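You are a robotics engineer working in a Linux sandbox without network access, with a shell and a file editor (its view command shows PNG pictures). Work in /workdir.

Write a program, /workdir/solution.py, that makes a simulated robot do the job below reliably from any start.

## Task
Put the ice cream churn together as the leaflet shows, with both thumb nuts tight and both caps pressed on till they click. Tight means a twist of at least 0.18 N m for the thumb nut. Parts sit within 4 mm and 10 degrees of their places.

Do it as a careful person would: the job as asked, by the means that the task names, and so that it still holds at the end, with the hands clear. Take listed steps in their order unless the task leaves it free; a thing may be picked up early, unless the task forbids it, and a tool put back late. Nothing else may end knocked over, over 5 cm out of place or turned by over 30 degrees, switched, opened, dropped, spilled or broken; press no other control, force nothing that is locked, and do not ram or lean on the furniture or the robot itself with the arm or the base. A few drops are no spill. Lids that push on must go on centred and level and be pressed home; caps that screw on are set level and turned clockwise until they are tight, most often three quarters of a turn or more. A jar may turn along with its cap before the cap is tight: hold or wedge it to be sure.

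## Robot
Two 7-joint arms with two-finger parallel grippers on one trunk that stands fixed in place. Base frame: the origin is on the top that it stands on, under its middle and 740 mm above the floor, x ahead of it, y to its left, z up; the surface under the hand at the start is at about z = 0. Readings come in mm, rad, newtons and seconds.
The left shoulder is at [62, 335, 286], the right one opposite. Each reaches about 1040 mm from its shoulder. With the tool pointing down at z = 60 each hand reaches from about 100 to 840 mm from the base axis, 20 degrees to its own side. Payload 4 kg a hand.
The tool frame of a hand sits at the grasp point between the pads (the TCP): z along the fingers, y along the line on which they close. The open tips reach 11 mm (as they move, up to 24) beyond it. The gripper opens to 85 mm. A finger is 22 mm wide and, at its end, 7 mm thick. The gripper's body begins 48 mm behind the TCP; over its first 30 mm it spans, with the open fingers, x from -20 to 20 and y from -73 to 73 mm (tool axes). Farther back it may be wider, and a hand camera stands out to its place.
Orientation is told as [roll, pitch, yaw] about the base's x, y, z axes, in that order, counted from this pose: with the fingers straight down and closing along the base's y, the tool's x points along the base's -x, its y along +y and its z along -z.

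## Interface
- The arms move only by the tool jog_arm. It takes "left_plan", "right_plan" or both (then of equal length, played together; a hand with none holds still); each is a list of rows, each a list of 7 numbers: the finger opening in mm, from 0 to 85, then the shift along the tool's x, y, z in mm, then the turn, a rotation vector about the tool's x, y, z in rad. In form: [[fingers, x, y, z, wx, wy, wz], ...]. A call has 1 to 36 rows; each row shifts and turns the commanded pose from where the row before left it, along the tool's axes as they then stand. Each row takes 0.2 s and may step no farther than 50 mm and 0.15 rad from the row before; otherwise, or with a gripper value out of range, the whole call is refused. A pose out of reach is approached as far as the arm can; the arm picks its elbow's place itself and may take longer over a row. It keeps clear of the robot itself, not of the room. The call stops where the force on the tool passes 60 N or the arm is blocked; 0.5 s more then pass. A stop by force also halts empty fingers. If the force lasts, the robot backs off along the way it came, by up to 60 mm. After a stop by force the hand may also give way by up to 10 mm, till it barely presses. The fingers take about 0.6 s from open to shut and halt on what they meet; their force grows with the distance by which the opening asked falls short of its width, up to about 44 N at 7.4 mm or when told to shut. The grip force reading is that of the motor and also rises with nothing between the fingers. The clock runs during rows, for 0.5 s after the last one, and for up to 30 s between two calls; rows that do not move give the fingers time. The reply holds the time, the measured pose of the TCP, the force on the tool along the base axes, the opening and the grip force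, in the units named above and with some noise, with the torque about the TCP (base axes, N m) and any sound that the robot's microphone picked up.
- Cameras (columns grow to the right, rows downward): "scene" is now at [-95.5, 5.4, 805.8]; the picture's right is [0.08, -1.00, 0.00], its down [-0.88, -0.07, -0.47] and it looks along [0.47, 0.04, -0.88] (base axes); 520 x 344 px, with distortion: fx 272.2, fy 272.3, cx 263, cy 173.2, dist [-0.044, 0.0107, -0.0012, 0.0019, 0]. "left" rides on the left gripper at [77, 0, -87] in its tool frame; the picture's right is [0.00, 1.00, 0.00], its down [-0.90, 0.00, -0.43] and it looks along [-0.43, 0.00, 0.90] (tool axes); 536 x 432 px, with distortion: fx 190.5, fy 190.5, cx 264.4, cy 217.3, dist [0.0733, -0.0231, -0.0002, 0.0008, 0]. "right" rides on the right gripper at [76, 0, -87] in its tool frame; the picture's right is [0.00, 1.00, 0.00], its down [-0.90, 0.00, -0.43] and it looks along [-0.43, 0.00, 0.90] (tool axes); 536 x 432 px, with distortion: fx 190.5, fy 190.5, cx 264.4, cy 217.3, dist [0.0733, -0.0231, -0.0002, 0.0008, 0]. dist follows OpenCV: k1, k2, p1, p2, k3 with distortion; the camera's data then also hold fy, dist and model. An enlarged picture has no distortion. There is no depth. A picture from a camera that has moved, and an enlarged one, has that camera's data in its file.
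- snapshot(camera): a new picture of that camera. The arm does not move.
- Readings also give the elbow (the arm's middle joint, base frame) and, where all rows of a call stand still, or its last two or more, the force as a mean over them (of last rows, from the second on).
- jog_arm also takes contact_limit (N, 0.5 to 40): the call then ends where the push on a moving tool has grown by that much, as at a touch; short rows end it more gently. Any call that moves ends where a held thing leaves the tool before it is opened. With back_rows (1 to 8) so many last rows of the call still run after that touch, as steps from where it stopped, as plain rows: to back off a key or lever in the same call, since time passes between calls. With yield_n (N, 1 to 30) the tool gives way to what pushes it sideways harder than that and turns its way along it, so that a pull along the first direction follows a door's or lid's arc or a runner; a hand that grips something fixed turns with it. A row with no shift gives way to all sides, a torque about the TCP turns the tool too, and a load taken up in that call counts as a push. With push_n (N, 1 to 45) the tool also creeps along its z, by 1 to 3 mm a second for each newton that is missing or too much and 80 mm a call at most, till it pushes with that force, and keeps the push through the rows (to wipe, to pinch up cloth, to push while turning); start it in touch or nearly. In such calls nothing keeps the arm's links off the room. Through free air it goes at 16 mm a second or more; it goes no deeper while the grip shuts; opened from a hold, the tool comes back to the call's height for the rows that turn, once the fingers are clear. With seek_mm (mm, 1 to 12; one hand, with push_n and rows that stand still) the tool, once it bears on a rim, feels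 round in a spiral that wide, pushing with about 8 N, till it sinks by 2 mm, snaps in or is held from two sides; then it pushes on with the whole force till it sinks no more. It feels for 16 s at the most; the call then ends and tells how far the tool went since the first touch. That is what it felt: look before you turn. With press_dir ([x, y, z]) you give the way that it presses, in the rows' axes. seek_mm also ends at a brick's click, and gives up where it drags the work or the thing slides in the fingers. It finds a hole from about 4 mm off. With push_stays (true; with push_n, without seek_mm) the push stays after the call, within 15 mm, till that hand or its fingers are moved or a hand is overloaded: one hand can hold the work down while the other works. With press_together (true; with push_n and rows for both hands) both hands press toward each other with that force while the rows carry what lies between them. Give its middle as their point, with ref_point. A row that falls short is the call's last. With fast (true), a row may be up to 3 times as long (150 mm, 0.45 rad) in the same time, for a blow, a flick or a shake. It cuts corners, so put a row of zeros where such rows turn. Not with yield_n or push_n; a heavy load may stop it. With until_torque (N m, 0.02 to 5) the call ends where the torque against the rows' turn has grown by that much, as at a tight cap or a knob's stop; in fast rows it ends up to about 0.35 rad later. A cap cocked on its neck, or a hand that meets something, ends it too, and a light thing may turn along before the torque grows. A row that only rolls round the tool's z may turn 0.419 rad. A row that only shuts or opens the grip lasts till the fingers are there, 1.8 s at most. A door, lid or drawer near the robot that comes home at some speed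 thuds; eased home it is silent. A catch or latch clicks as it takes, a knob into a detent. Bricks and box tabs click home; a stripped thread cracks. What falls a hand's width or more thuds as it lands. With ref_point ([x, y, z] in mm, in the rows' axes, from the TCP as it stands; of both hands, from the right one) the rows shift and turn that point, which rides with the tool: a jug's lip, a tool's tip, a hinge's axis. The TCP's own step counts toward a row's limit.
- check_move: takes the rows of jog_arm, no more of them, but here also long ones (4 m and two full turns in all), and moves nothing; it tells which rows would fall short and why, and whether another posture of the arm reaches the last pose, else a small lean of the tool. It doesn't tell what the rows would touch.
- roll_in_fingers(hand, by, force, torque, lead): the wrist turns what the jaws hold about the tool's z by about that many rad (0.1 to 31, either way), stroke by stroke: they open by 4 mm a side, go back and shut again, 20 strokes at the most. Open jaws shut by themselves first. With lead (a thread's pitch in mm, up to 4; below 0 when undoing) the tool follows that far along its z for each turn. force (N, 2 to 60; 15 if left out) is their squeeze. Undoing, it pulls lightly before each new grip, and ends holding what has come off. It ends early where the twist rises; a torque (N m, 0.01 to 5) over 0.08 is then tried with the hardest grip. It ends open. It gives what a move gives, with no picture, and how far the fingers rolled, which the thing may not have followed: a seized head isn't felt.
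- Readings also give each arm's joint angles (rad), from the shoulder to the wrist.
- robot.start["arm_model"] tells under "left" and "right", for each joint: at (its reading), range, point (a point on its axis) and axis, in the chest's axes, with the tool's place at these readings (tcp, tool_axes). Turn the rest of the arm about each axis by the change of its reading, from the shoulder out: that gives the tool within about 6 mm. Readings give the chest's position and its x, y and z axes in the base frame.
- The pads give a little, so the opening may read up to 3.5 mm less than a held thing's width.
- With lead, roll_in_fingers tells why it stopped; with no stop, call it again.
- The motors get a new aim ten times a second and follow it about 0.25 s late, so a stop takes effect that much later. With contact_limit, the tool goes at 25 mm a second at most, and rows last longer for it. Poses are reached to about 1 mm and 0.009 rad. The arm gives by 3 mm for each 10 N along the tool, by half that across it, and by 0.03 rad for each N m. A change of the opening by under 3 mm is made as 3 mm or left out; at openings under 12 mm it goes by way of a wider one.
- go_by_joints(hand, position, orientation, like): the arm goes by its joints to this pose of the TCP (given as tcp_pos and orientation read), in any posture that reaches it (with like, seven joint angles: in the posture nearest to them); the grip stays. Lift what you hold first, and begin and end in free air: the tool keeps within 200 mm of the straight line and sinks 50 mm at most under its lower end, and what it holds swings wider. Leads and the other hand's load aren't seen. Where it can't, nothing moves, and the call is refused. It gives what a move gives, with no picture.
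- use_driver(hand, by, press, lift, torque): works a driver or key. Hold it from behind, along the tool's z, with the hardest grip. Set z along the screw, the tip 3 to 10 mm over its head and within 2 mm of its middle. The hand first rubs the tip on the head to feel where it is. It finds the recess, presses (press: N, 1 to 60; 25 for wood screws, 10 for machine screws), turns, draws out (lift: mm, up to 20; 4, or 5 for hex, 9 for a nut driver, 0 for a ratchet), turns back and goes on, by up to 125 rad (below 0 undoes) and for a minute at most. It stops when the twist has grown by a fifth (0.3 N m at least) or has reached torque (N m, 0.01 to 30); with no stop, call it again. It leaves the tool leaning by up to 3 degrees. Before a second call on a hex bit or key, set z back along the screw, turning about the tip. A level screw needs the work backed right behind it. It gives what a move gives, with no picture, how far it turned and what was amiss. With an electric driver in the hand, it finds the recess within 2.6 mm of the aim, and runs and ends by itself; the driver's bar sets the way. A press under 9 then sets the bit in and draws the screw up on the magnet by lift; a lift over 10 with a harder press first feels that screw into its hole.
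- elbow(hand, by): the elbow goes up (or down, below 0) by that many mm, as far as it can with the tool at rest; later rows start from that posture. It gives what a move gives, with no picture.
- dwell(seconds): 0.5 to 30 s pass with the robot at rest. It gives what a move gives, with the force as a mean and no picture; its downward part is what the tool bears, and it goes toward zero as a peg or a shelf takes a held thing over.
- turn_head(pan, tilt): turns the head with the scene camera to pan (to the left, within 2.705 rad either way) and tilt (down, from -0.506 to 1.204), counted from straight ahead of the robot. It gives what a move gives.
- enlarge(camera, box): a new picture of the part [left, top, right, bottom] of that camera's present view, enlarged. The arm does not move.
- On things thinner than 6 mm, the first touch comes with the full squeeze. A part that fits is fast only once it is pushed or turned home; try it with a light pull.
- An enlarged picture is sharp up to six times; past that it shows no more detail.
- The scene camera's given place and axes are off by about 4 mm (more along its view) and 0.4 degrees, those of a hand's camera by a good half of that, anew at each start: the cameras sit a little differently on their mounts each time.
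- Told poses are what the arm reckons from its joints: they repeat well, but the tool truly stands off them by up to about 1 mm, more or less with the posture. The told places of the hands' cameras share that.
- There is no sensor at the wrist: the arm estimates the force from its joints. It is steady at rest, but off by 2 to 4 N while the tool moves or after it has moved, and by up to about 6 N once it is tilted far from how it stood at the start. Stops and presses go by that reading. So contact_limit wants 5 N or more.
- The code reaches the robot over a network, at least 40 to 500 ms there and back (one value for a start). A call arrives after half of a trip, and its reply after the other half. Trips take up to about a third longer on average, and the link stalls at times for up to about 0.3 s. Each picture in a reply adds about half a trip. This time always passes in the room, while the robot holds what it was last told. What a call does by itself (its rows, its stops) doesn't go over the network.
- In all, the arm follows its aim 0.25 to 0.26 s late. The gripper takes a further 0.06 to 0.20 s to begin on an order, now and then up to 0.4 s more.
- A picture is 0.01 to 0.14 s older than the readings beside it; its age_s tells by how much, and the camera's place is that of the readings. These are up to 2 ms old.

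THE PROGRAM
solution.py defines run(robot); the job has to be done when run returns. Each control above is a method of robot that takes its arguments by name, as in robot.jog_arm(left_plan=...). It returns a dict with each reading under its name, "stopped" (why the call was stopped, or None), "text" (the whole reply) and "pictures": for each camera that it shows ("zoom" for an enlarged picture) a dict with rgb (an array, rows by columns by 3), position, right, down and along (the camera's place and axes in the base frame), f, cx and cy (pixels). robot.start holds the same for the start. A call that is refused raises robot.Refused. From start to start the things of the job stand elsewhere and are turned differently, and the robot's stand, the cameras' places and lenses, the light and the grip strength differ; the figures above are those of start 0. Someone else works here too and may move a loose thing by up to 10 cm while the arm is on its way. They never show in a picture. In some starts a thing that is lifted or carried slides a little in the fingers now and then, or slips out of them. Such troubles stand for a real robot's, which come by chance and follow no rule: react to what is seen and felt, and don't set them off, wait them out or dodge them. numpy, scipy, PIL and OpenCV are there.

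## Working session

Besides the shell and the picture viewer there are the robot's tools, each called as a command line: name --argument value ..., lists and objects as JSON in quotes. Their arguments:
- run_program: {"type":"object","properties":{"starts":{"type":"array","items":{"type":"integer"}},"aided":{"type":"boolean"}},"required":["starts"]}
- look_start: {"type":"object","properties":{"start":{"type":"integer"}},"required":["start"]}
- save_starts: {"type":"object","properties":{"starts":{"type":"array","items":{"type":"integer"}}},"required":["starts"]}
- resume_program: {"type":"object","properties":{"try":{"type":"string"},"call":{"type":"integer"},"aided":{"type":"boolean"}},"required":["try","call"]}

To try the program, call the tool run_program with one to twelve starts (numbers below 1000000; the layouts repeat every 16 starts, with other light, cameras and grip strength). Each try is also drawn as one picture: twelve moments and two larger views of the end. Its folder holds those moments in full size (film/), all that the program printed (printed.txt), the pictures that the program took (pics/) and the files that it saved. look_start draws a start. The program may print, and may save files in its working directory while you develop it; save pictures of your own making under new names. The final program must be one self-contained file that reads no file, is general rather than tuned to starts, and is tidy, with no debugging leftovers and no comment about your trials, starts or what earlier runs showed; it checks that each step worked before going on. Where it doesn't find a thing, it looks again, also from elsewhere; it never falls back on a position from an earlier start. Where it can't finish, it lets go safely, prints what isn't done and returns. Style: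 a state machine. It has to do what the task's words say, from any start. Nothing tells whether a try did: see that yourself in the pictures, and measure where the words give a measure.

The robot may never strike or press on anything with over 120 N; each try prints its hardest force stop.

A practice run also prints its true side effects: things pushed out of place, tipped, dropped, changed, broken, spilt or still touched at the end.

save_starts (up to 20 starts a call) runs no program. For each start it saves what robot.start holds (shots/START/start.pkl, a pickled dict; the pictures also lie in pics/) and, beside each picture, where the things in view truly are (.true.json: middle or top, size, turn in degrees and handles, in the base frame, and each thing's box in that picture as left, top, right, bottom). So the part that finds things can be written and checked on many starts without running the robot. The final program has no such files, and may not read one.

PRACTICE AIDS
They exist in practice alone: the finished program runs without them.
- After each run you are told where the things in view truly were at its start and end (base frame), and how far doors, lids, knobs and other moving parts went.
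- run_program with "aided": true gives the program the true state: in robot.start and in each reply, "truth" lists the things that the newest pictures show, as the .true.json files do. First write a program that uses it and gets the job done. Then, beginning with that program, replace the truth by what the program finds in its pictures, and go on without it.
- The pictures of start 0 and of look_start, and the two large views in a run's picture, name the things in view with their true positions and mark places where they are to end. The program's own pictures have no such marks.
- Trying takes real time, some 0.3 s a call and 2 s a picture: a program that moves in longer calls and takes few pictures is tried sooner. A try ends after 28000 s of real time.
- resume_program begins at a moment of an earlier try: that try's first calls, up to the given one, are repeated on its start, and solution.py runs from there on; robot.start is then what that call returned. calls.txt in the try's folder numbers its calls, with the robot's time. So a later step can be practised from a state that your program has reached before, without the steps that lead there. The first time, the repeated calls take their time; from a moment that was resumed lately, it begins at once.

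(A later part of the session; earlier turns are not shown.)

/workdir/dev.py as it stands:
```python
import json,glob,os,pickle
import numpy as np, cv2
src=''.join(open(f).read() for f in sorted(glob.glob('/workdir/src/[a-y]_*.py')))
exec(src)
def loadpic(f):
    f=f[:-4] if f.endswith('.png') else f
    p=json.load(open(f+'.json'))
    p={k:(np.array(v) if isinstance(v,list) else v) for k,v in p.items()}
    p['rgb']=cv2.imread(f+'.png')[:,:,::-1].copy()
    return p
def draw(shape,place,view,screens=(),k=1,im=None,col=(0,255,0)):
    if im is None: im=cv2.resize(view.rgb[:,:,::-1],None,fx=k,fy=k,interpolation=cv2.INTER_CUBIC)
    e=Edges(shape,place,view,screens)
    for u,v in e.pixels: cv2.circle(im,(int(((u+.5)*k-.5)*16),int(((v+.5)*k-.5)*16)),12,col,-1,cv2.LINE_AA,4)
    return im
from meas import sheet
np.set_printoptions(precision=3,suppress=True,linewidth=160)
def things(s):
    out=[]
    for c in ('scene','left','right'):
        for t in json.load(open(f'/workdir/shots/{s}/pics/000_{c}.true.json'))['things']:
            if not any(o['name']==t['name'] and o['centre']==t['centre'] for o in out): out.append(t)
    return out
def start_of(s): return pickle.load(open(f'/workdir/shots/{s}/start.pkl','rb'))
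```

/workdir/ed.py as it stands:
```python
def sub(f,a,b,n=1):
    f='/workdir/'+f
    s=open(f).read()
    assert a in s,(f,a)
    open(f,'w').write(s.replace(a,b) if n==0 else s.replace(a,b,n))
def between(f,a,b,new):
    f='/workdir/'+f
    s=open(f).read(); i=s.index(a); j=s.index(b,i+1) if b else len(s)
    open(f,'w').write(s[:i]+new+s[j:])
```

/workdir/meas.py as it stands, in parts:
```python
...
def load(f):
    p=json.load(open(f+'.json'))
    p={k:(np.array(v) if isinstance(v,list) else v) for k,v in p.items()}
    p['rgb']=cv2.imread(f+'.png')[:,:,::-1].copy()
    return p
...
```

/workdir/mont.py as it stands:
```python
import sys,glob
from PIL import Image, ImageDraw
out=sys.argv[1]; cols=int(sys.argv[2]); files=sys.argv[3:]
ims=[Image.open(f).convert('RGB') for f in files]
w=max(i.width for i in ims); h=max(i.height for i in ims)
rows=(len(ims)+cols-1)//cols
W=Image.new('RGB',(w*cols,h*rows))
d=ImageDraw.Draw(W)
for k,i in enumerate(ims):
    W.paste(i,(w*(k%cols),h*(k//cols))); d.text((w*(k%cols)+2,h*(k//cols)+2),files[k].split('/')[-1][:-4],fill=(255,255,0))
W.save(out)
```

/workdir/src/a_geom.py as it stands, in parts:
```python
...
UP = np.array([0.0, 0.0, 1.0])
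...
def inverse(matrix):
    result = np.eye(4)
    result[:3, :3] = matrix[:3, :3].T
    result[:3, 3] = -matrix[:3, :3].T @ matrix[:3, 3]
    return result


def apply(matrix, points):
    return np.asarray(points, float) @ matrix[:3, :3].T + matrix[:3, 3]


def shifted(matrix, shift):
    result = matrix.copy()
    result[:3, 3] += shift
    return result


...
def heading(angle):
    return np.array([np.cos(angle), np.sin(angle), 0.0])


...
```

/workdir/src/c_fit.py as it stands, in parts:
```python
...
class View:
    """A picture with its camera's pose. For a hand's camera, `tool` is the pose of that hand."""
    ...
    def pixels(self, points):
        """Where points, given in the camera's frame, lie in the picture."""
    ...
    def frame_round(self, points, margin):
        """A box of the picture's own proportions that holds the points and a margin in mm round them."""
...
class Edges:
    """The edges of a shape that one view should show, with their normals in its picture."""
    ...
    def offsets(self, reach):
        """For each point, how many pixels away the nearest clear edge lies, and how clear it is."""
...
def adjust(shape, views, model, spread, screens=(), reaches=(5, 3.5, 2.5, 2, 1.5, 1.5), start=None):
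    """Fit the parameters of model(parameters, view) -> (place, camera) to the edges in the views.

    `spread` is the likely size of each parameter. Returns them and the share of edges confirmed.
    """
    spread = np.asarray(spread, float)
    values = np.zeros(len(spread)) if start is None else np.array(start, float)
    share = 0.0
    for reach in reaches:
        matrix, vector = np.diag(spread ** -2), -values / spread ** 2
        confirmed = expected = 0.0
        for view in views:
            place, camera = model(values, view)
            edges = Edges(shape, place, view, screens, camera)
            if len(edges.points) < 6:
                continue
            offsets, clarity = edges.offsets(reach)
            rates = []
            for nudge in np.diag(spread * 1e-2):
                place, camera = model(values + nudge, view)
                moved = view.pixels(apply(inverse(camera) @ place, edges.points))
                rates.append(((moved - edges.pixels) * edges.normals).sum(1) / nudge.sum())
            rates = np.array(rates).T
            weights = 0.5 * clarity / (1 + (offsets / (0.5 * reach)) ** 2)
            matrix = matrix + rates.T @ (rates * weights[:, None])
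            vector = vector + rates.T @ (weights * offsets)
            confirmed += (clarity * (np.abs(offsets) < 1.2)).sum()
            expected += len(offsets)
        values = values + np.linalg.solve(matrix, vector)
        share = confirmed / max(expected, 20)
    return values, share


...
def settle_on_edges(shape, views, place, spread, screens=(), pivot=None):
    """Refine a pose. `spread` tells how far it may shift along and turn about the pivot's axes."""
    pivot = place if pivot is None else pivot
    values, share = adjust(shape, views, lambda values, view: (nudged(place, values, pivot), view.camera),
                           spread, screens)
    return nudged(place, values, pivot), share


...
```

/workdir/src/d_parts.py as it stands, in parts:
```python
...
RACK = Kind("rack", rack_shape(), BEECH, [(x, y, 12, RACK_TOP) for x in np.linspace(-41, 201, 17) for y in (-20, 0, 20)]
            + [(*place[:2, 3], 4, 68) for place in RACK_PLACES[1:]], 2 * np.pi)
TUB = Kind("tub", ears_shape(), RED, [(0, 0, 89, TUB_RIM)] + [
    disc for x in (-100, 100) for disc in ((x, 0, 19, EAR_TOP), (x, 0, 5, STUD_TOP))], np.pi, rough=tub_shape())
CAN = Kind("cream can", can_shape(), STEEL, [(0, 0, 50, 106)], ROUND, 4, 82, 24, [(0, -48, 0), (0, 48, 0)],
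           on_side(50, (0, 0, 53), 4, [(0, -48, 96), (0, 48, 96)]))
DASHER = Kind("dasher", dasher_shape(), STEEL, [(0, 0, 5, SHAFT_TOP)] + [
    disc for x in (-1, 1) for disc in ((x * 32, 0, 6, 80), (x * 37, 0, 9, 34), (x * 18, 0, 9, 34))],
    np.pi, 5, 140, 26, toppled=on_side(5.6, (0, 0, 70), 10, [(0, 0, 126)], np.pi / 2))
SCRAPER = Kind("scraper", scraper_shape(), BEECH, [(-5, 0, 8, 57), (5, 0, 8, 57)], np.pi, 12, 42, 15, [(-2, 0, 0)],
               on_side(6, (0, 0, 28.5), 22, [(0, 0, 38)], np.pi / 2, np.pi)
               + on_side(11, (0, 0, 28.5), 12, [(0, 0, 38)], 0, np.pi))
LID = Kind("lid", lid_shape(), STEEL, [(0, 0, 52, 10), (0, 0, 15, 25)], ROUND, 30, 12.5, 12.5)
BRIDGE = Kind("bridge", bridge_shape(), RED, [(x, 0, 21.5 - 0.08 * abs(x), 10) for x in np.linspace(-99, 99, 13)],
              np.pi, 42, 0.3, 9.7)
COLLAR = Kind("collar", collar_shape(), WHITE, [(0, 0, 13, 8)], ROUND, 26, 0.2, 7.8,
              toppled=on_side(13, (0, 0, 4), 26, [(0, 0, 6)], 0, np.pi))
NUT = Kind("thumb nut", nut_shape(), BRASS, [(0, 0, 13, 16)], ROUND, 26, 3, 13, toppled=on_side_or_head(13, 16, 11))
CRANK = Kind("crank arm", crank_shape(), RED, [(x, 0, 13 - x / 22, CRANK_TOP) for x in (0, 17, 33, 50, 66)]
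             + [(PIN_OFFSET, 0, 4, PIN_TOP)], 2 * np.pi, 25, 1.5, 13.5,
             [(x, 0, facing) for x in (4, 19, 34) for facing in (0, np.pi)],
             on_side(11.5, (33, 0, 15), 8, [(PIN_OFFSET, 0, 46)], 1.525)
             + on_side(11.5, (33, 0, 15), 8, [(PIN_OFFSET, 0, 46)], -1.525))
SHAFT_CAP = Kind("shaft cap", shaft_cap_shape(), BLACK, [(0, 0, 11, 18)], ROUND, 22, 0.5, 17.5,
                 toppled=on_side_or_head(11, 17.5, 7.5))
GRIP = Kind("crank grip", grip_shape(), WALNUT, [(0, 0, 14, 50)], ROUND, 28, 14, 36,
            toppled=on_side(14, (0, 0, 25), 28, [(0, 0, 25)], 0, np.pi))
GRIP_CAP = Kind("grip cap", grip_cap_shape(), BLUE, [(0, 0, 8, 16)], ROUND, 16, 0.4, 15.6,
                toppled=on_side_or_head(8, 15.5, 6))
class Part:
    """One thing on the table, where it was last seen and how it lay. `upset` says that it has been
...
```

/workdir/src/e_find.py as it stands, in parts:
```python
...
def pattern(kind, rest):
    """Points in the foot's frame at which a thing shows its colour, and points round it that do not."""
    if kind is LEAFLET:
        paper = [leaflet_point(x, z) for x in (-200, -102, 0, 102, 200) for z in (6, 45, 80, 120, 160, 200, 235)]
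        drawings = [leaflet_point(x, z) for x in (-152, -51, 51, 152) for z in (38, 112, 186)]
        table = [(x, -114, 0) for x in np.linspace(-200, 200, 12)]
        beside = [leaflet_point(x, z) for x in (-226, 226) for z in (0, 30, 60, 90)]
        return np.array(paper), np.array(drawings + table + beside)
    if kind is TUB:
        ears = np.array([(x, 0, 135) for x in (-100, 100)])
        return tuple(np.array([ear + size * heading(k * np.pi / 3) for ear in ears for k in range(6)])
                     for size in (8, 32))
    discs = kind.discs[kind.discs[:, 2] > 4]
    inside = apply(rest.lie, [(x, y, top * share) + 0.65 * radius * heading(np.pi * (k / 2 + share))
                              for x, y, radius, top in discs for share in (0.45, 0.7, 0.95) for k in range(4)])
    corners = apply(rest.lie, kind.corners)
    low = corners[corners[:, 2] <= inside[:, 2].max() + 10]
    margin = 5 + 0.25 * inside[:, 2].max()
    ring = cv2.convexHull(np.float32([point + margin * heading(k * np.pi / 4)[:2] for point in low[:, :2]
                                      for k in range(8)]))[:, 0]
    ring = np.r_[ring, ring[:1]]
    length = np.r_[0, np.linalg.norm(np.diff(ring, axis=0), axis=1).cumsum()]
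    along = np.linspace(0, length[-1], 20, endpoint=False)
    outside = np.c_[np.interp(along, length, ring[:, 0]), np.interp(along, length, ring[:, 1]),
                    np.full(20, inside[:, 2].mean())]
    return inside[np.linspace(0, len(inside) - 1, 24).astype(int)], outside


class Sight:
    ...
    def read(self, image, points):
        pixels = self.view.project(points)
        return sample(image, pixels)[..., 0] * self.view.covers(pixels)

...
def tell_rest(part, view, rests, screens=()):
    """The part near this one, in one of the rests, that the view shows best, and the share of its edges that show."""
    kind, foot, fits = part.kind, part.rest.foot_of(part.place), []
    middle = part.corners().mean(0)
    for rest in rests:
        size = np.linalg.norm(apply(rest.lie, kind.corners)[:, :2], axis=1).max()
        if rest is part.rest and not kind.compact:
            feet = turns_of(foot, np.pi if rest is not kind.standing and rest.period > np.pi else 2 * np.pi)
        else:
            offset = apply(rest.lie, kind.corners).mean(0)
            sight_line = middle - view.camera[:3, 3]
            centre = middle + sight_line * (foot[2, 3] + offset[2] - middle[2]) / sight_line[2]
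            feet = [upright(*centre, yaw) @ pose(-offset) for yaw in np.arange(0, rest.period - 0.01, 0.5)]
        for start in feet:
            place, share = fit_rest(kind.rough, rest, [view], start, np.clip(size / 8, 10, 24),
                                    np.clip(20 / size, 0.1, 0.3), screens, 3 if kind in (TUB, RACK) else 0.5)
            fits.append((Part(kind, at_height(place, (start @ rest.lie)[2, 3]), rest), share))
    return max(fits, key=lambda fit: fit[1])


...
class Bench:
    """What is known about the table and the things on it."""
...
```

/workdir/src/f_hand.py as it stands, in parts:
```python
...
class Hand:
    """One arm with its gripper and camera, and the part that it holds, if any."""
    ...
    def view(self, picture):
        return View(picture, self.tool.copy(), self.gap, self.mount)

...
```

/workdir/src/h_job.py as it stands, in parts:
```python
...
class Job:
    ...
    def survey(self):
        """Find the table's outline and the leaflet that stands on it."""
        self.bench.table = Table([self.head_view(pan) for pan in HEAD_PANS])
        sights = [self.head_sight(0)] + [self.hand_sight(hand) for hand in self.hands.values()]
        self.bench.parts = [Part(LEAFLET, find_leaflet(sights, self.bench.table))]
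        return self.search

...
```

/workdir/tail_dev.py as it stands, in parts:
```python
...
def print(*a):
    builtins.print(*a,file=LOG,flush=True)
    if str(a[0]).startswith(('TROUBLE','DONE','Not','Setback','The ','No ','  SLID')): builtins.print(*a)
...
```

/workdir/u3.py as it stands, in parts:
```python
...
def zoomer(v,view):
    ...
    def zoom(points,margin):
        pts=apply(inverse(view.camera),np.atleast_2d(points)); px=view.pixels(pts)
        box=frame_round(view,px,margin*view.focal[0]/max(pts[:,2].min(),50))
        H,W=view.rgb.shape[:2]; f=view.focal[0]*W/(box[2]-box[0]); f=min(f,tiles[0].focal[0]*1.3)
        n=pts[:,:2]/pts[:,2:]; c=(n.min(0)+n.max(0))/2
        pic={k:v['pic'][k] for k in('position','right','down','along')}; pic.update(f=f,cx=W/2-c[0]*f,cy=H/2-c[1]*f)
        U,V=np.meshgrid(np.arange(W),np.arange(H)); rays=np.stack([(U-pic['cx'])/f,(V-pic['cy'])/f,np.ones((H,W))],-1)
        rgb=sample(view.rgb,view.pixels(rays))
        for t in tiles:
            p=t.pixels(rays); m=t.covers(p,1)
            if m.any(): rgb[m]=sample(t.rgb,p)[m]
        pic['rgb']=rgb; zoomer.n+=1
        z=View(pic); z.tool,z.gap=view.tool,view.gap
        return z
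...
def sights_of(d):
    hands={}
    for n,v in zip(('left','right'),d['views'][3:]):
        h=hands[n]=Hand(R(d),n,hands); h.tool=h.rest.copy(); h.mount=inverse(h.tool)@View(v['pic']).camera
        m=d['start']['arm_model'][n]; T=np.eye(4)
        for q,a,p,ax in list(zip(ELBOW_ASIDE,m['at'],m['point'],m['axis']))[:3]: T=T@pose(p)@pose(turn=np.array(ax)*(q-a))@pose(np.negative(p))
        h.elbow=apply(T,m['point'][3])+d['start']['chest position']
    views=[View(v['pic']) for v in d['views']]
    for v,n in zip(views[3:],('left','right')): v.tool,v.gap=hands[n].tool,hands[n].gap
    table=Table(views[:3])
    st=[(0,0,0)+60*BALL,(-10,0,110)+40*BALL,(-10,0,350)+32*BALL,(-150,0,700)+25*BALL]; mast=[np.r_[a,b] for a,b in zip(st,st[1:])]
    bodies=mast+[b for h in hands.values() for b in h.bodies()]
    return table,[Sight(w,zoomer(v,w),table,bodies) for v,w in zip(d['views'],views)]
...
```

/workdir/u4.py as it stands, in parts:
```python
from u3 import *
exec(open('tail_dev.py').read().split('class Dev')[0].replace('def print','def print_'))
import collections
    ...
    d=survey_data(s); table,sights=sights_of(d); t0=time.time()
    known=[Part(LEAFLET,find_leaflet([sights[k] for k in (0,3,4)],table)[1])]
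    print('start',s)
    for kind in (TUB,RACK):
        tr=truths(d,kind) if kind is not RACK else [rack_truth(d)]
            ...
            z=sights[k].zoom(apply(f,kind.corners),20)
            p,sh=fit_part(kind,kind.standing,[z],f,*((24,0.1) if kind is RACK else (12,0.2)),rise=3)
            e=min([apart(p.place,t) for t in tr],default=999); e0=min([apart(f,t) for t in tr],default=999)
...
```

```bash
cd /workdir && sed -n 13,60p runs/036_start19/log.txt | cut -c1-220
```

```text
    posture 121 left [-0.25 -0.11 -0.94  1.97 -0.1   1.24  0.94]
    posture 125 left [-0.63 -0.23 -1.16  1.97 -0.23  1.27 -0.36]
    posture 129 left [-1.04 -0.61 -1.09  1.97 -0.54  1.5  -1.28]
calibrated left [-5.6   1.02 -0.    1.05 -0.01  0.57 -0.    0.   -0.  ] [-5.6   0.99  0.01  0.24 -0.53  0.52 -0.    0.   -0.  ] 0.8939211
    posture 139 right [ 0.79  0.61 -0.96  0.9   0.52  1.83  1.88]
calibrated right [ 0.15  0.03  0.    1.74  0.16  2.1  -0.    0.    0.  ] [ 0.16 -0.04  0.    0.56 -0.81  2.05 -0.01  0.01  0.  ] 0.86296767
PLAN cream can right effort 1.5 rest 0 polar [  0.75 386.56 106.48   0.29   0.  ] spot None call 156 t 155.6
[0] locate cream can 0.84 at [390.5 -97.6   0. ] 59.3 moved [-0.1 -2.3  0. ] [-0.  0. -0.] | true-mine [-0.5 -0.4 -0. ] yaw -22.0 tilt 0 z [0.0, 106.0]
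[1] locate cream can 0.17 at [393.2 -98.8   0. ] 59.3 moved [ 0.4 -3.  -0. ] [-0.  0. -0.] | true-mine [43.8 43.8 -0. ] yaw -22.0 tilt 0 z [0.0, 106.0]
Setback: the cream can is no longer where it was.
    posture 174 right [-0.18  0.4   0.95  1.16 -0.33  1.74  0.3 ]
found cream can rest 1 [-369.9 -117.5   50. ] 109 | true-mine [823.9  12.3   3. ] yaw -22.0 tilt 0 z [0.0, 106.0] call 199
PLAN cream can left effort 8.7 rest 1 polar [ -2.46 538.94  57.7   -1.92  -0.87] spot (0, array([-271.39,  -30.95]), array([ -2.39, 523.26, 105.17,   0.82,   0.7 ])) call 200 t 198.4
PLAN cream can left effort 8.5 rest 1 polar [ -2.52 630.    57.7    1.27   0.87] spot (0, array([-271.39,  -30.95]), array([ -2.35, 450.15, 105.17,  -1.32,  -0.7 ])) call 201 t 202.9
PLAN cream can left effort 8.5 rest 1 polar [ -2.46 538.94  57.7    1.22   0.87] spot (0, array([-271.39,  -30.95]), array([ -2.33, 542.72, 105.17,  -1.6 ,  -0.7 ])) call 201 t 202.9
PLAN cream can left effort 8.7 rest 1 polar [ -2.52 630.    57.7   -1.87  -0.87] spot (0, array([-271.39,  -30.95]), array([ -2.27, 450.9 , 105.17,   0.96,   0.7 ])) call 201 t 202.9
PLAN cream can right effort 10.4 rest 1 polar [  2.48 533.73  60.37  -0.58  -0.52] spot (0, array([-271.39,  -30.95]), array([  2.41, 402.53, 101.99,  -1.36,   1.05])) call 201 t 202.9
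PLAN cream can left effort 11.8 rest 1 polar [ -2.46 538.94  57.7   -1.92  -0.87] spot (0, array([-271.39,  -30.95]), array([ -2.35, 538.89, 105.17,   1.3 ,   0.7 ])) call 205 t 217.1
PLAN cream can left effort 11.6 rest 1 polar [ -2.46 539.45  59.18   1.22   0.7 ] spot (0, array([-271.39,  -30.95]), array([ -2.37, 531.56, 103.7 ,  -2.08,  -0.87])) call 209 t 227.5
PLAN cream can left effort 11.7 rest 1 polar [ -2.51 630.43  59.18   1.27   0.7 ] spot (0, array([-271.39,  -30.95]), array([ -2.3 , 446.56, 103.7 ,  -1.89,  -0.87])) call 209 t 227.5
PLAN cream can left effort 11.8 rest 1 polar [ -2.52 630.    57.7   -1.87  -0.87] spot (0, array([-271.39,  -30.95]), array([ -2.32, 446.77, 105.17,   1.54,   0.7 ])) call 209 t 227.5
PLAN cream can right effort 13.7 rest 1 polar [  2.48 533.73  60.37  -0.58  -0.52] spot (0, array([-218.11,  -83.74]), array([  2.42, 327.62, 101.99,  -1.37,   1.05])) call 209 t 227.5
PLAN cream can left effort 14.9 rest 1 polar [ -2.47 538.53  55.99   1.22   1.05] spot (0, array([-271.39,  -30.95]), array([ -2.24, 458.91, 106.37,   0.93,  -0.52])) call 213 t 241.1
PLAN cream can left effort 14.7 rest 1 polar [ -2.46 538.94  57.7   -1.92  -0.87] spot (0, array([-218.11,  -83.74]), array([ -2.23, 536.13, 105.17,   0.92,   0.7 ])) call 217 t 251.5
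PLAN cream can left effort 14.7 rest 1 polar [ -2.52 630.    57.7    1.27   0.87] spot (0, array([-218.11,  -83.74]), array([ -2.21, 461.38, 105.17,  -1.19,  -0.7 ])) call 217 t 251.5
PLAN cream can left effort 14.9 rest 1 polar [ -2.51 630.43  59.18  -1.87  -0.7 ] spot (0, array([-218.11,  -83.74]), array([ -2.13, 456.86, 103.7 ,   1.08,   0.87])) call 217 t 251.5
PLAN cream can left effort 7.4 rest 1 polar [ -2.45 542.15  61.98   1.21  -0.  ] spot (1, array([-255.01,  -81.35]), array([ -2.34, 432.27,  61.98,   1.08,  -0.  ])) call 217 t 251.5
    ? left hand would fall short: row 21, 22, 23, 24, 25, 26, 27, 28, 29, 30, 31, 32, 33, 34, 35, 36 (row 21: the arm would meet the robot's body; short by 47.0 mm and 0.052 rad; another posture of the arm reaches the la
    ? left hand would fall short: row 22, 23, 24, 25, 26, 27, 28, 29, 30, 31, 32, 33, 34, 35, 36 (row 22: the arm would meet the robot's body; short by 86.0 mm and 0.105 rad; another posture of the arm reaches the last p
    ? left hand would fall short: row 22, 23, 24, 25, 26, 27, 28, 29, 30, 31, 32, 33, 34, 35, 36 (row 22: the arm would meet the robot's body; short by 30.0 mm and 0.035 rad; another posture of the arm reaches the last p
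    ? left hand would fall short: row 21, 22, 23, 24, 25, 26, 27, 28, 29, 30, 31, 32, 33, 34, 35, 36 (row 21: the arm would meet the robot's body; short by 47.0 mm and 0.052 rad; another posture of the arm reaches the la
PLAN cream can right effort 7.5 rest 1 polar [  2.48 528.73  61.98  -0.59   0.  ] spot (1, array([-255.01,  -81.35]), array([  2.27, 469.33,  61.98,  -0.39,   0.  ])) call 221 t 251.5
    ? right hand would fall short: row 21, 22, 23, 24, 25, 26, 27, 28, 29, 30, 31, 32 (row 21: the arm would meet the robot's body; short by 48.0 mm and 0.07 rad; another posture of the arm reaches the last pose)
    ? right hand would fall short: row 21, 22, 23, 24, 25, 26, 27, 28, 29, 30, 31, 32, 33, 34, 35, 36 (row 21: the arm would meet the robot's body; short by 24.0 mm and 0.035 rad; another posture of the arm reaches the l
    ? right hand would fall short: row 21, 22, 23, 24, 25, 26, 27, 28, 29, 30, 31, 32 (row 21: the arm would meet the robot's body; short by 48.0 mm and 0.07 rad; another posture of the arm reaches the last pose)
    ? right hand would fall short: row 21, 22, 23, 24, 25, 26, 27, 28, 29, 30, 31, 32, 33, 34, 35, 36 (row 21: the arm would meet the robot's body; short by 24.0 mm and 0.035 rad; another posture of the arm reaches the l
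PLAN cream can right effort 7.4 rest 1 polar [  2.62 587.31  61.98  -0.72   0.  ] spot (1, array([-228.51,    0.2 ]), array([  2.53, 416.71,  61.98,   1.24,   0.  ])) call 229 t 272.2
    ? right hand would fall short: row 19, 20, 21, 22, 23, 24, 25, 26, 27, 28, 29, 30, 31, 32, 33, 34, 35, 36 (row 19: the arm would meet the robot's body; short by 35.0 mm and 0.052 rad; another posture of the arm reach
    ? right hand would fall short: row 20, 21, 22, 23, 24, 25, 26, 27, 28, 29, 30, 31, 32, 33, 34, 35, 36 (row 20: the arm would meet the robot's body; short by 67.0 mm and 0.105 rad; another posture of the arm reaches t
    ? right hand would fall short: row 19, 20, 21, 22, 23, 24, 25, 26, 27, 28, 29, 30, 31, 32, 33, 34, 35, 36 (row 19: the arm would meet the robot's body; short by 35.0 mm and 0.052 rad; another posture of the arm reach
    ? right hand would fall short: row 20, 21, 22, 23, 24, 25, 26, 27, 28, 29, 30, 31, 32, 33, 34, 35, 36 (row 20: the arm would meet the robot's body; short by 67.0 mm and 0.105 rad; another posture of the arm reaches t
PLAN cream can left effort 8.0 rest 1 polar [ -2.45 542.15  61.98  -1.94   0.  ] spot (1, array([-228.51,    0.2 ]), array([ -2.41, 530.38,  61.98,  -0.1 ,   0.  ])) call 233 t 272.2
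    ? left hand would fall short: row 19, 20, 21, 22, 23, 24, 25, 26, 27, 28, 29, 30, 31, 32, 33, 34, 35, 36 (row 19: the arm would meet the robot's body; short by 71.0 mm and 0.209 rad; another posture of the arm reache
    ? left hand would fall short: row 19, 20, 21, 22, 23, 24, 25, 26, 27, 28, 29, 30, 31, 32, 33, 34, 35, 36 (row 19: the arm would meet the robot's body; short by 22.0 mm and 0.07 rad; another posture of the arm reaches
    ? left hand would fall short: row 19, 20, 21, 22, 23, 24, 25, 26, 27, 28, 29, 30, 31, 32, 33, 34, 35, 36 (row 19: the arm would meet the robot's body; short by 71.0 mm and 0.209 rad; another posture of the arm reache
    ? left hand would fall short: row 19, 20, 21, 22, 23, 24, 25, 26, 27, 28, 29, 30, 31, 32, 33, 34, 35, 36 (row 19: the arm would meet the robot's body; short by 22.0 mm and 0.07 rad; another posture of the arm reaches
PLAN cream can left effort 7.7 rest 1 polar [ -2.5  632.75  61.98   1.26  -0.  ] spot (1, array([-287.77,  -81.35]), array([ -2.44, 479.59,  61.98,   0.55,  -0.  ])) call 241 t 289.7
    ? left hand would fall short: row 22, 23, 24, 25, 26, 27, 28, 29, 30, 31, 32, 33, 34, 35, 36 (row 22: the arm would meet the robot's body; short by 45.0 mm and 0.052 rad; another posture of the arm reaches the last p
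```

```bash
cd /workdir && sed -n 170,200p runs/036_start19/calls.txt | tr '\n' ';'; ls runs/036_start19/pics/*.png | tail -26 | xargs -n1 basename | tr '\n' ' '
```

```text
170 170.5 s enlarge;171 170.7 s enlarge;172 171.2 s enlarge;173 171.6 s check_move;174 177.1 s jog_arm;175 183.4 s go_by_joints;176 184.5 s turn_head;177 184.5 s snapshot;178 185.4 s enlarge;179 185.8 s enlarge;180 185.9 s enlarge;181 186.3 s enlarge;182 186.8 s enlarge;183 186.9 s enlarge;184 189.0 s turn_head;185 189.1 s snapshot;186 189.7 s enlarge;187 190.1 s enlarge;188 190.2 s enlarge;189 190.3 s enlarge;190 190.8 s enlarge;191 190.9 s enlarge;192 194.2 s turn_head;193 194.3 s snapshot;194 195.0 s enlarge;195 195.4 s enlarge;196 195.5 s enlarge;197 195.8 s enlarge;198 196.2 s enlarge;199 196.3 s enlarge;200 198.4 s turn_head;184_zoom.png 185_zoom.png 186_zoom.png 187_zoom.png 188_zoom.png 194_scene.png 195_zoom.png 196_zoom.png 197_zoom.png 198_zoom.png 199_zoom.png 200_zoom.png 202_scene.png 203_zoom.png 204_zoom.png 205_zoom.png 206_zoom.png 207_zoom.png 208_zoom.png 210_scene.png 211_zoom.png 212_zoom.png 213_zoom.png 214_zoom.png 215_zoom.png 216_zoom.png 
```

```bash
cd /workdir && ls runs/036_start19/pics/*.png | tail -30 | head -5; P=runs/036_start19/pics; python3 mont.py m.png 3 $(ls $P/*right.png | tail -1) $P/18[3-5]_zoom.png $P/210_scene.png $P/21[1-4]_zoom.png; python3 -c "
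from PIL import Image; i=Image.open('/workdir/m.png'); i.resize((i.width*2//3,i.height*2//3)).save('/workdir/m.png')"
```

```text
runs/036_start19/pics/175_zoom.png
runs/036_start19/pics/178_zoom.png
runs/036_start19/pics/182_right.png
runs/036_start19/pics/183_zoom.png
runs/036_start19/pics/184_zoom.png
```

View /workdir/m.png

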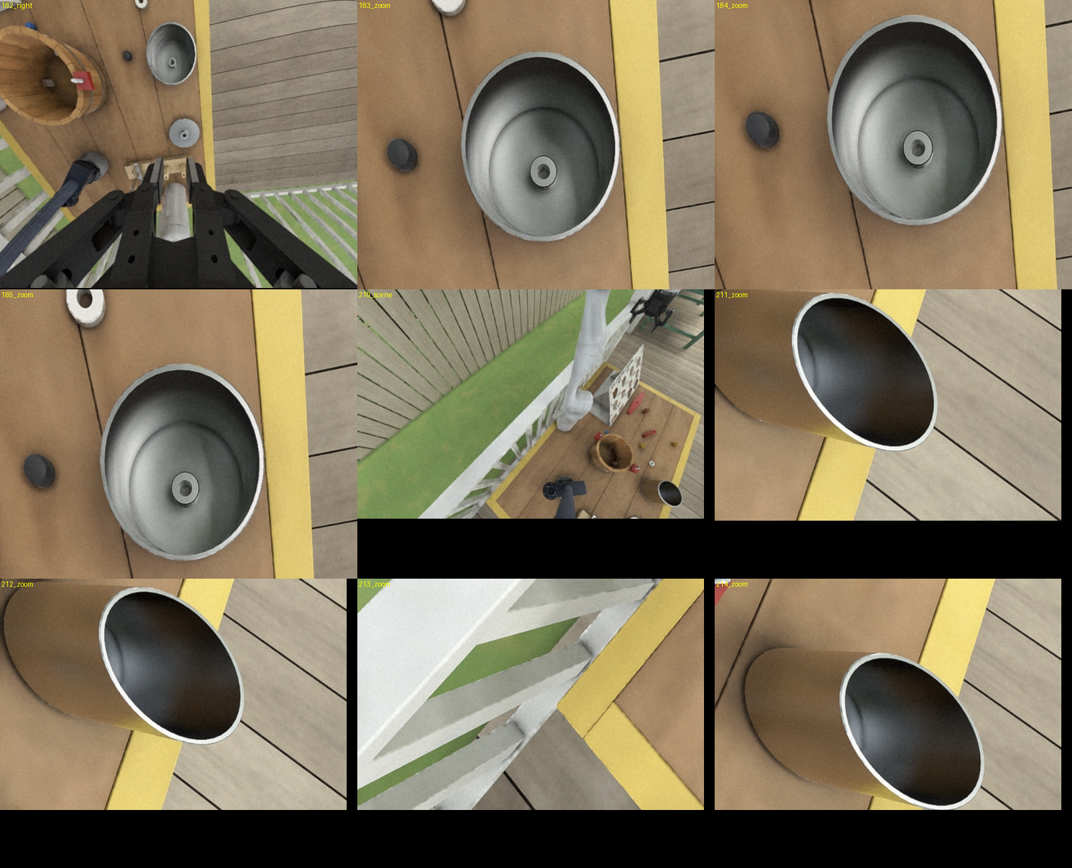

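```bash
cd /workdir && python3 - <<'E'
from ed import *
between('src/b_shapes.py','        for inner, outer, height in self.walls:','        return hidden','''        for inner, outer, height in self.walls:
            ways, distances = eye - points, np.linalg.norm(points[:, :2], axis=1)
            radii = np.select([distances < inner - 1, distances > outer + 1], [inner - 1, outer + 1], inner / 2 + outer / 2)
            lengths = np.maximum((ways[:, :2] ** 2).sum(1), 1e-9)
            nearest = -(points[:, :2] * ways[:, :2]).sum(1) / lengths
            halves = np.sqrt(np.maximum(nearest ** 2 - (distances ** 2 - radii ** 2) / lengths, 0))
            for crossing in (nearest - halves, nearest + halves):
                hidden |= (halves > 0) & (crossing > 0) & (crossing < 1) & (points[:, 2] + crossing * ways[:, 2] < height)
''')
E
cat > v1.py <<'E'
from dev import *
import collections
from scipy.linalg import eigh
KINDS={k.name:k for k in (TUB,CAN,DASHER,SCRAPER,LID,BRIDGE,COLLAR,NUT,CRANK,SHAFT_CAP,GRIP,GRIP_CAP)}
def view_of(d):
    v=View.__new__(View); v.__dict__.update(d); v.blurred={}; return v
def shares(shape,place,v,screens=()):
    e=Edges(shape,place,v,screens)
    if len(e.points)<6: return 0,0
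    o,c=e.offsets(1.5); c=c*(np.abs(o)<1.2); n=e.normals
    return c.sum()/max(len(c),20), eigh((n.T*c)@n,n.T@n+3*np.eye(2),eigvals_only=True)[0]
if __name__=='__main__':
  R=collections.defaultdict(list)
  for f in glob.glob('runs/030_*/records.pkl'):
    for r in pickle.load(open(f,'rb')):
        n,what,name,place,share,vd=r[:6]
        if share<0.35 or what=='seated' or (what=='locate' and place[2,3]>5 and name!='scraper'): continue
        v=view_of(vd); k=KINDS[name]
        a,b=shares(k.shape,place,v); false=[]
        for d in ((0,0,3),(3,0,0),(0,3,0),(0,0,-5)):
            p,_=settle_on_edges(k.shape,[v],shifted(place,d),(.3,.3,.3,.003,.003,.003)); 
            if np.linalg.norm((p-place)[:3,3])>2: false.append(shares(k.shape,p,v))
        R[name,what].append((a,b,*np.max(false or [(0,0)],0)))
  for key in sorted(R):
    x=np.array(R[key]); print(f'{key[0]:11}{key[1]:7}{len(x):3}  old min/med {x[:,0].min():.2f} {np.median(x[:,0]):.2f} false med/max {np.median(x[:,2]):.2f} {x[:,2].max():.2f} | new {x[:,1].min():.2f} {np.median(x[:,1]):.2f} false {np.median(x[:,3]):.2f} {x[:,3].max():.2f}')
E
python3 v1.py
```

```text
bridge     held    12  old min/med 0.88 0.91 false med/max 0.60 0.65 | new 0.75 0.78 false 0.28 0.45
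bridge     locate   8  old min/med 0.94 0.97 false med/max 0.70 0.83 | new 0.79 0.91 false 0.40 0.54
collar     held    10  old min/med 0.51 0.68 false med/max 0.15 0.29 | new 0.43 0.63 false 0.10 0.27
collar     locate   9  old min/med 0.80 0.96 false med/max 0.74 0.82 | new 0.72 0.91 false 0.70 0.75
crank arm  held     8  old min/med 0.83 0.86 false med/max 0.66 0.69 | new 0.76 0.81 false 0.48 0.64
crank arm  locate   8  old min/med 0.85 0.92 false med/max 0.79 0.82 | new 0.81 0.86 false 0.57 0.67
crank grip held     6  old min/med 0.85 0.88 false med/max 0.18 0.20 | new 0.76 0.81 false 0.10 0.13
crank grip locate   4  old min/med 0.81 0.86 false med/max 0.48 0.85 | new 0.74 0.80 false 0.35 0.79
cream can  held    16  old min/med 0.58 0.81 false med/max 0.46 0.51 | new 0.46 0.75 false 0.41 0.49
cream can  locate  12  old min/med 0.79 0.88 false med/max 0.47 0.54 | new 0.69 0.80 false 0.39 0.46
dasher     held    16  old min/med 0.68 0.82 false med/max 0.73 0.79 | new 0.51 0.67 false 0.36 0.49
dasher     locate  12  old min/med 0.35 0.79 false med/max 0.72 0.89 | new 0.32 0.66 false 0.49 0.86
grip cap   held     6  old min/med 0.52 0.55 false med/max 0.17 0.18 | new 0.45 0.49 false 0.11 0.13
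grip cap   locate   4  old min/med 0.64 0.83 false med/max 0.27 0.80 | new 0.53 0.76 false 0.20 0.76
lid        held    12  old min/med 0.64 0.68 false med/max 0.29 0.36 | new 0.55 0.62 false 0.25 0.28
lid        locate   8  old min/med 0.69 0.75 false med/max 0.26 0.34 | new 0.61 0.69 false 0.21 0.28
scraper    held    49  old min/med 0.16 0.59 false med/max 0.46 0.62 | new 0.03 0.48 false 0.21 0.55
scraper    locate  22  old min/med 0.50 0.64 false med/max 0.54 0.67 | new 0.18 0.59 false 0.29 0.58
shaft cap  held     4  old min/med 0.38 0.45 false med/max 0.15 0.15 | new 0.29 0.36 false 0.07 0.10
shaft cap  locate   4  old min/med 0.55 0.68 false med/max 0.43 0.67 | new 0.48 0.62 false 0.35 0.63
thumb nut  held    29  old min/med 0.64 0.69 false med/max 0.16 0.19 | new 0.60 0.65 false 0.12 0.15
thumb nut  locate  22  old min/med 0.68 0.78 false med/max 0.24 0.81 | new 0.64 0.74 false 0.16 0.74
tub        locate  26  old min/med 0.00 0.88 false med/max 0.62 0.95 | new 0.00 0.77 false 0.42 0.89
```

```bash
cd /workdir && python3 - <<'E'
from ed import *
sub('src/c_fit.py','''    `spread` is the likely size of each parameter. Returns them and the share of edges confirmed.
''','''    `spread` is the likely size of each parameter. Returns them and the share of edges confirmed,
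    taken in the direction in which it is least.
''')
sub('src/c_fit.py','''        confirmed = expected = 0.0
''','''        confirmed, expected = np.zeros((2, 2)), 3 * np.eye(2)
''')
sub('src/c_fit.py','''            confirmed += (clarity * (np.abs(offsets) < 1.2)).sum()
            expected += len(offsets)
''','''            confirmed += edges.normals.T * (clarity * (np.abs(offsets) < 1.2)) @ edges.normals
            expected += edges.normals.T @ edges.normals
''')
sub('src/c_fit.py','share = confirmed / max(expected, 20)','share = np.linalg.eigvals(np.linalg.solve(expected, confirmed)).real.min()')
sub('src/e_find.py','np.clip(size / 8, 10, 24)','np.clip(size / 2, 10, 24)')
sub('src/e_find.py','''    discs = kind.discs[kind.discs[:, 2] > 4]
''','''    if kind is CAN and rest is CAN.standing:
        return tuple(np.array([UP * CAN.height + size * heading(k * np.pi / 12) for k in range(24)]) for size in (40, 62))
    discs = kind.discs[kind.discs[:, 2] > 4]
''')
sub('u3.py',"pts=apply(inverse(view.camera),np.atleast_2d(points)); px=view.pixels(pts)\n        box=frame_round(view,px,margin*view.focal[0]/max(pts[:,2].min(),50))","pts=apply(inverse(view.camera),np.atleast_2d(points))\n        box=view.frame_round(points,margin)")
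sub('u3.py',"Hand(R(d),n,hands)","Hand(R(d),n,hands,Bench())")
sub('u4.py',"for kind in (TUB,RACK):","for kind in (TUB,RACK,CAN,LID,BRIDGE,CRANK,GRIP,NUT,COLLAR,SHAFT_CAP,GRIP_CAP):")
sub('u4.py',"p,sh=fit_part(kind,kind.standing,[z],f,*((24,0.1) if kind is RACK else (12,0.2)),rise=3)","p,sh=tell_rest(Part(kind,f),z,[kind.standing])")
sub('u4.py',"table)[1])]","table))]")
sub('u4.py',"[:6]","[:8]")
sub('u4.py',".split('class Dev')[0]",".split('def kind_name')[0]")
E
cat > u5.py <<'E'
import re,collections,numpy as np
R=collections.defaultdict(list)
for l in open('/workdir/a.txt').read().split('\n')+open('/workdir/b.txt').read().split('\n'):
    if l.startswith('start'): s=l.split()[1]; continue
    ps=re.findall(r'([+X])v(\d) ([\d.]+)/([\d.]+) (\d+)',l)
    if ps: R[l[2:11]].append((max([float(p[3]) for p in ps if int(p[4])<22],default=0),max([float(p[3]) for p in ps if int(p[4])>=22],default=0),s))
for k,v in R.items(): print(k,'true lowest',[(a,s) for a,b,s in sorted(v)[:4]],'false highest',[(b,s) for a,b,s in sorted(v,key=lambda x:-x[1])[:3]])
E
(python3 u4.py 32 33 34 35 36 37 38 39 > a.txt & python3 u4.py 40 41 42 43 44 45 46 47 > b.txt; wait); python3 u5.py
```

```text
tub       true lowest [(0.48, '41'), (0.49, '45'), (0.54, '47'), (0.54, '35')] false highest [(0.26, '34'), (0.25, '33'), (0.24, '38')]
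rack      true lowest [(0.53, '35'), (0.62, '38'), (0.64, '47'), (0.64, '41')] false highest [(0.42, '38'), (0.36, '40'), (0.31, '39')]
cream can true lowest [(0.55, '35'), (0.59, '38'), (0.66, '47'), (0.72, '42')] false highest [(0.36, '32'), (0.36, '35'), (0.36, '46')]
lid       true lowest [(0.71, '39'), (0.75, '45'), (0.75, '33'), (0.79, '47')] false highest [(0.49, '36'), (0.19, '32'), (0.19, '33')]
bridge    true lowest [(0.76, '40'), (0.91, '37'), (0.91, '34'), (0.91, '38')] false highest [(0.38, '41'), (0.33, '43'), (0.32, '45')]
crank arm true lowest [(0.59, '37'), (0.71, '40'), (0.75, '47'), (0.8, '33')] false highest [(0.73, '45'), (0.45, '34'), (0.44, '32')]
crank gri true lowest [(0.75, '38'), (0.76, '34'), (0.76, '41'), (0.76, '40')] false highest [(0.34, '42'), (0.33, '46'), (0.28, '36')]
thumb nut true lowest [(0.78, '40'), (0.8, '47'), (0.82, '46'), (0.82, '44')] false highest [(0.86, '41'), (0.83, '45'), (0.24, '37')]
collar    true lowest [(0.57, '40'), (0.81, '39'), (0.81, '43'), (0.83, '44')] false highest [(0.43, '36'), (0.31, '32'), (0.3, '46')]
shaft cap true lowest [(0.58, '35'), (0.63, '38'), (0.65, '47'), (0.67, '34')] false highest [(0.38, '32'), (0.38, '45'), (0.37, '33')]
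grip cap  true lowest [(0.5, '35'), (0.65, '40'), (0.74, '38'), (0.8, '43')] false highest [(0.41, '32'), (0.37, '47'), (0.36, '35')]
```

```bash
cd /workdir && ls && wc -l src/*.py && cat build.sh && cat tail_dev.py
```

```text
__pycache__
a.txt
b.txt
build.sh
cal012.pkl
dev.py
dims.py
e1.py
ed.py
ex.py
lib0.py
lint.py
log.txt
m.png
m1.py
m2.png
meas.py
mkbase.sh
mont.py
pics
plan_test.py
runs
shots
solution.py
src
src_old1
src_old2
start0
sv.py
t1.py
t10.py
t2.py
t3.py
t4.py
t5.py
t6.py
t7.py
t8.py
t9.py
tab.py
tail_base.py
tail_dev.py
tail_look.py
tail_x.py
td33.png
td36.png
td38.png
td40.png
u1.py
u2.py
u3.py
u4.py
u5.py
v1.py
why.py
   101 src/a_geom.py
   252 src/b_shapes.py
   224 src/c_fit.py
   206 src/d_parts.py
   255 src/e_find.py
   352 src/f_hand.py
   138 src/g_plan.py
   555 src/h_job.py
  2083 total
#!/bin/bash
# usage: build.sh tailfile
cd /workdir
cat src/[a-y]_*.py "$@" > solution.py
python3 -m py_compile solution.py
import pickle, re, builtins
LOG=open('log.txt','w')
def print(*a):
    builtins.print(*a,file=LOG,flush=True)
    if str(a[0]).startswith(('TROUBLE','DONE','Not','Setback','The ','No ','  SLID')): builtins.print(*a)
np.set_printoptions(precision=2, suppress=True, linewidth=200)
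NAMES={'churn tub':TUB,'cream can':CAN,'dasher shaft':DASHER,'wooden scraper':SCRAPER,'can lid':LID,'bridge bar':BRIDGE,'bearing collar':COLLAR,'thumb nut':NUT,'crank arm':CRANK,'shaft cap':SHAFT_CAP,'crank grip':GRIP,'grip cap':GRIP_CAP}
def brief(text):
    return ' | '.join(l for l in text.split('\n') if not re.match(r'(left_|right_|clock|chest|head pan|(left|right) joints allow)',l))
def true_place(t):
    p=upright(*t['centre'][:2],t['foot_top_z'][0],np.radians(t['yaw']))
    return p@upright(-31.5,0) if t['name']=='crank arm' else p
def kind_name(kind): return ([k for k,v in NAMES.items() if v is kind]+[None])[0]
class Dev(Job):
    n=0
    records=[]
    def log_plan(self):
        p=self.plan
        print('PLAN',p.part.kind.name,p.hand.name,'effort %.1f'%p.effort,'rest',p.part.kind.rests.index(p.part.rest),'polar',p.hand.polar(p.start@p.hold.tool),
              'spot',p.rest and (p.part.kind.rests.index(p.rest),p.goal[:2,3],p.hand.polar(p.goal@p.hold.tool)),'call',self.robot.calls,'t',self.robot.clock)
    def log_found(self,kind,part):
        if part: print('found',kind.name,'rest',kind.rests.index(part.rest),part.place[:3,3].round(1),round(np.degrees(yaw_of(part.rest.foot_of(part.place)))),self.truth_of(part,part.place),'call',self.robot.calls)
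    def log(self,what,part,place,share,views,screens,before=None):
        before=part.place if before is None else before
        d=inverse(before)@place
        print(f'[{self.n}]',what,part.kind.name,round(float(share),2),'at',place[:3,3].round(1),round(np.degrees(yaw_of(place)),1),'moved',d[:3,3].round(1),np.degrees(turn_of(d)).round(1),self.truth_of(part,place))
        for v in views:
            im=v.rgb[:,:,::-1].copy()
            for u,w in Edges(part.kind.shape,place,v,screens).pixels: cv2.circle(im,(int(u*16),int(w*16)),10,(0,255,0),-1,cv2.LINE_AA,4)
            cv2.putText(im,f'{self.n} {what} {share:.2f}',(4,16),0,.55,(0,255,255),2)
            cv2.imwrite(f'fit{self.n:03d}'+'b'*views.index(v)+'.jpg',im)
            self.records.append((self.n,what,part.kind.name,place,share,{k:x for k,x in v.__dict__.items() if k not in('blurred','picture')},before,[(p.kind.name,p.place) for p in self.bench.parts if p.fitted and p is not part]))
        self.n+=1
    def truth_of(self,part,place):
        ts=[t for t in self.robot.truth if t['name']==kind_name(part.kind)]
        if not ts: return ''
        t=min(ts,key=lambda t:np.linalg.norm(t['centre'][:2]-place[:2,3]))
        c=apply(place,(31.5 if part.kind is CRANK else 0,0,t['size'][2]/2))
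        return f"| true-mine {np.round(t['centre']-c,1)} yaw {t['yaw']} tilt {t['tilt']} z {t['foot_top_z']}"
class Proxy:
    def __init__(self,robot):
        self.robot,self.start,self.Refused,self.calls=robot,robot.start,robot.Refused,0
        self.truth=robot.start.get('truth',[]); self.clock=0
    def __getattr__(self,name):
        def f(**k):
            self.calls+=1
            r=getattr(self.robot,name)(**k)
            if r.get('pictures') and 'truth' in r: self.truth=r['truth']
            b=brief(r['text']); self.clock=r.get('clock',self.clock)
            if name=='check_move' and 'every row' not in b: print('    ?',b[:250])
            if name=='jog_arm' and len(k.get('left_plan',k.get('right_plan')))>14:
                n='left' if 'left_plan' in k else 'right'; q=np.array(r[n+'_joint angles'])
                if abs(q[2])>0.9: print('    posture',self.calls,n,q)
            if name in ('jog_arm','elbow','go_by_joints','roll_in_fingers') and b and 'changed by as much' not in b: print('    *',self.calls,b[:300])
            return r
        return f
def run(robot):
    job=Dev(Proxy(robot))
    try: job.run()
    except Trouble as e: print('TROUBLE',e)
    finally: pickle.dump(job.records,open('records.pkl','wb'))
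```

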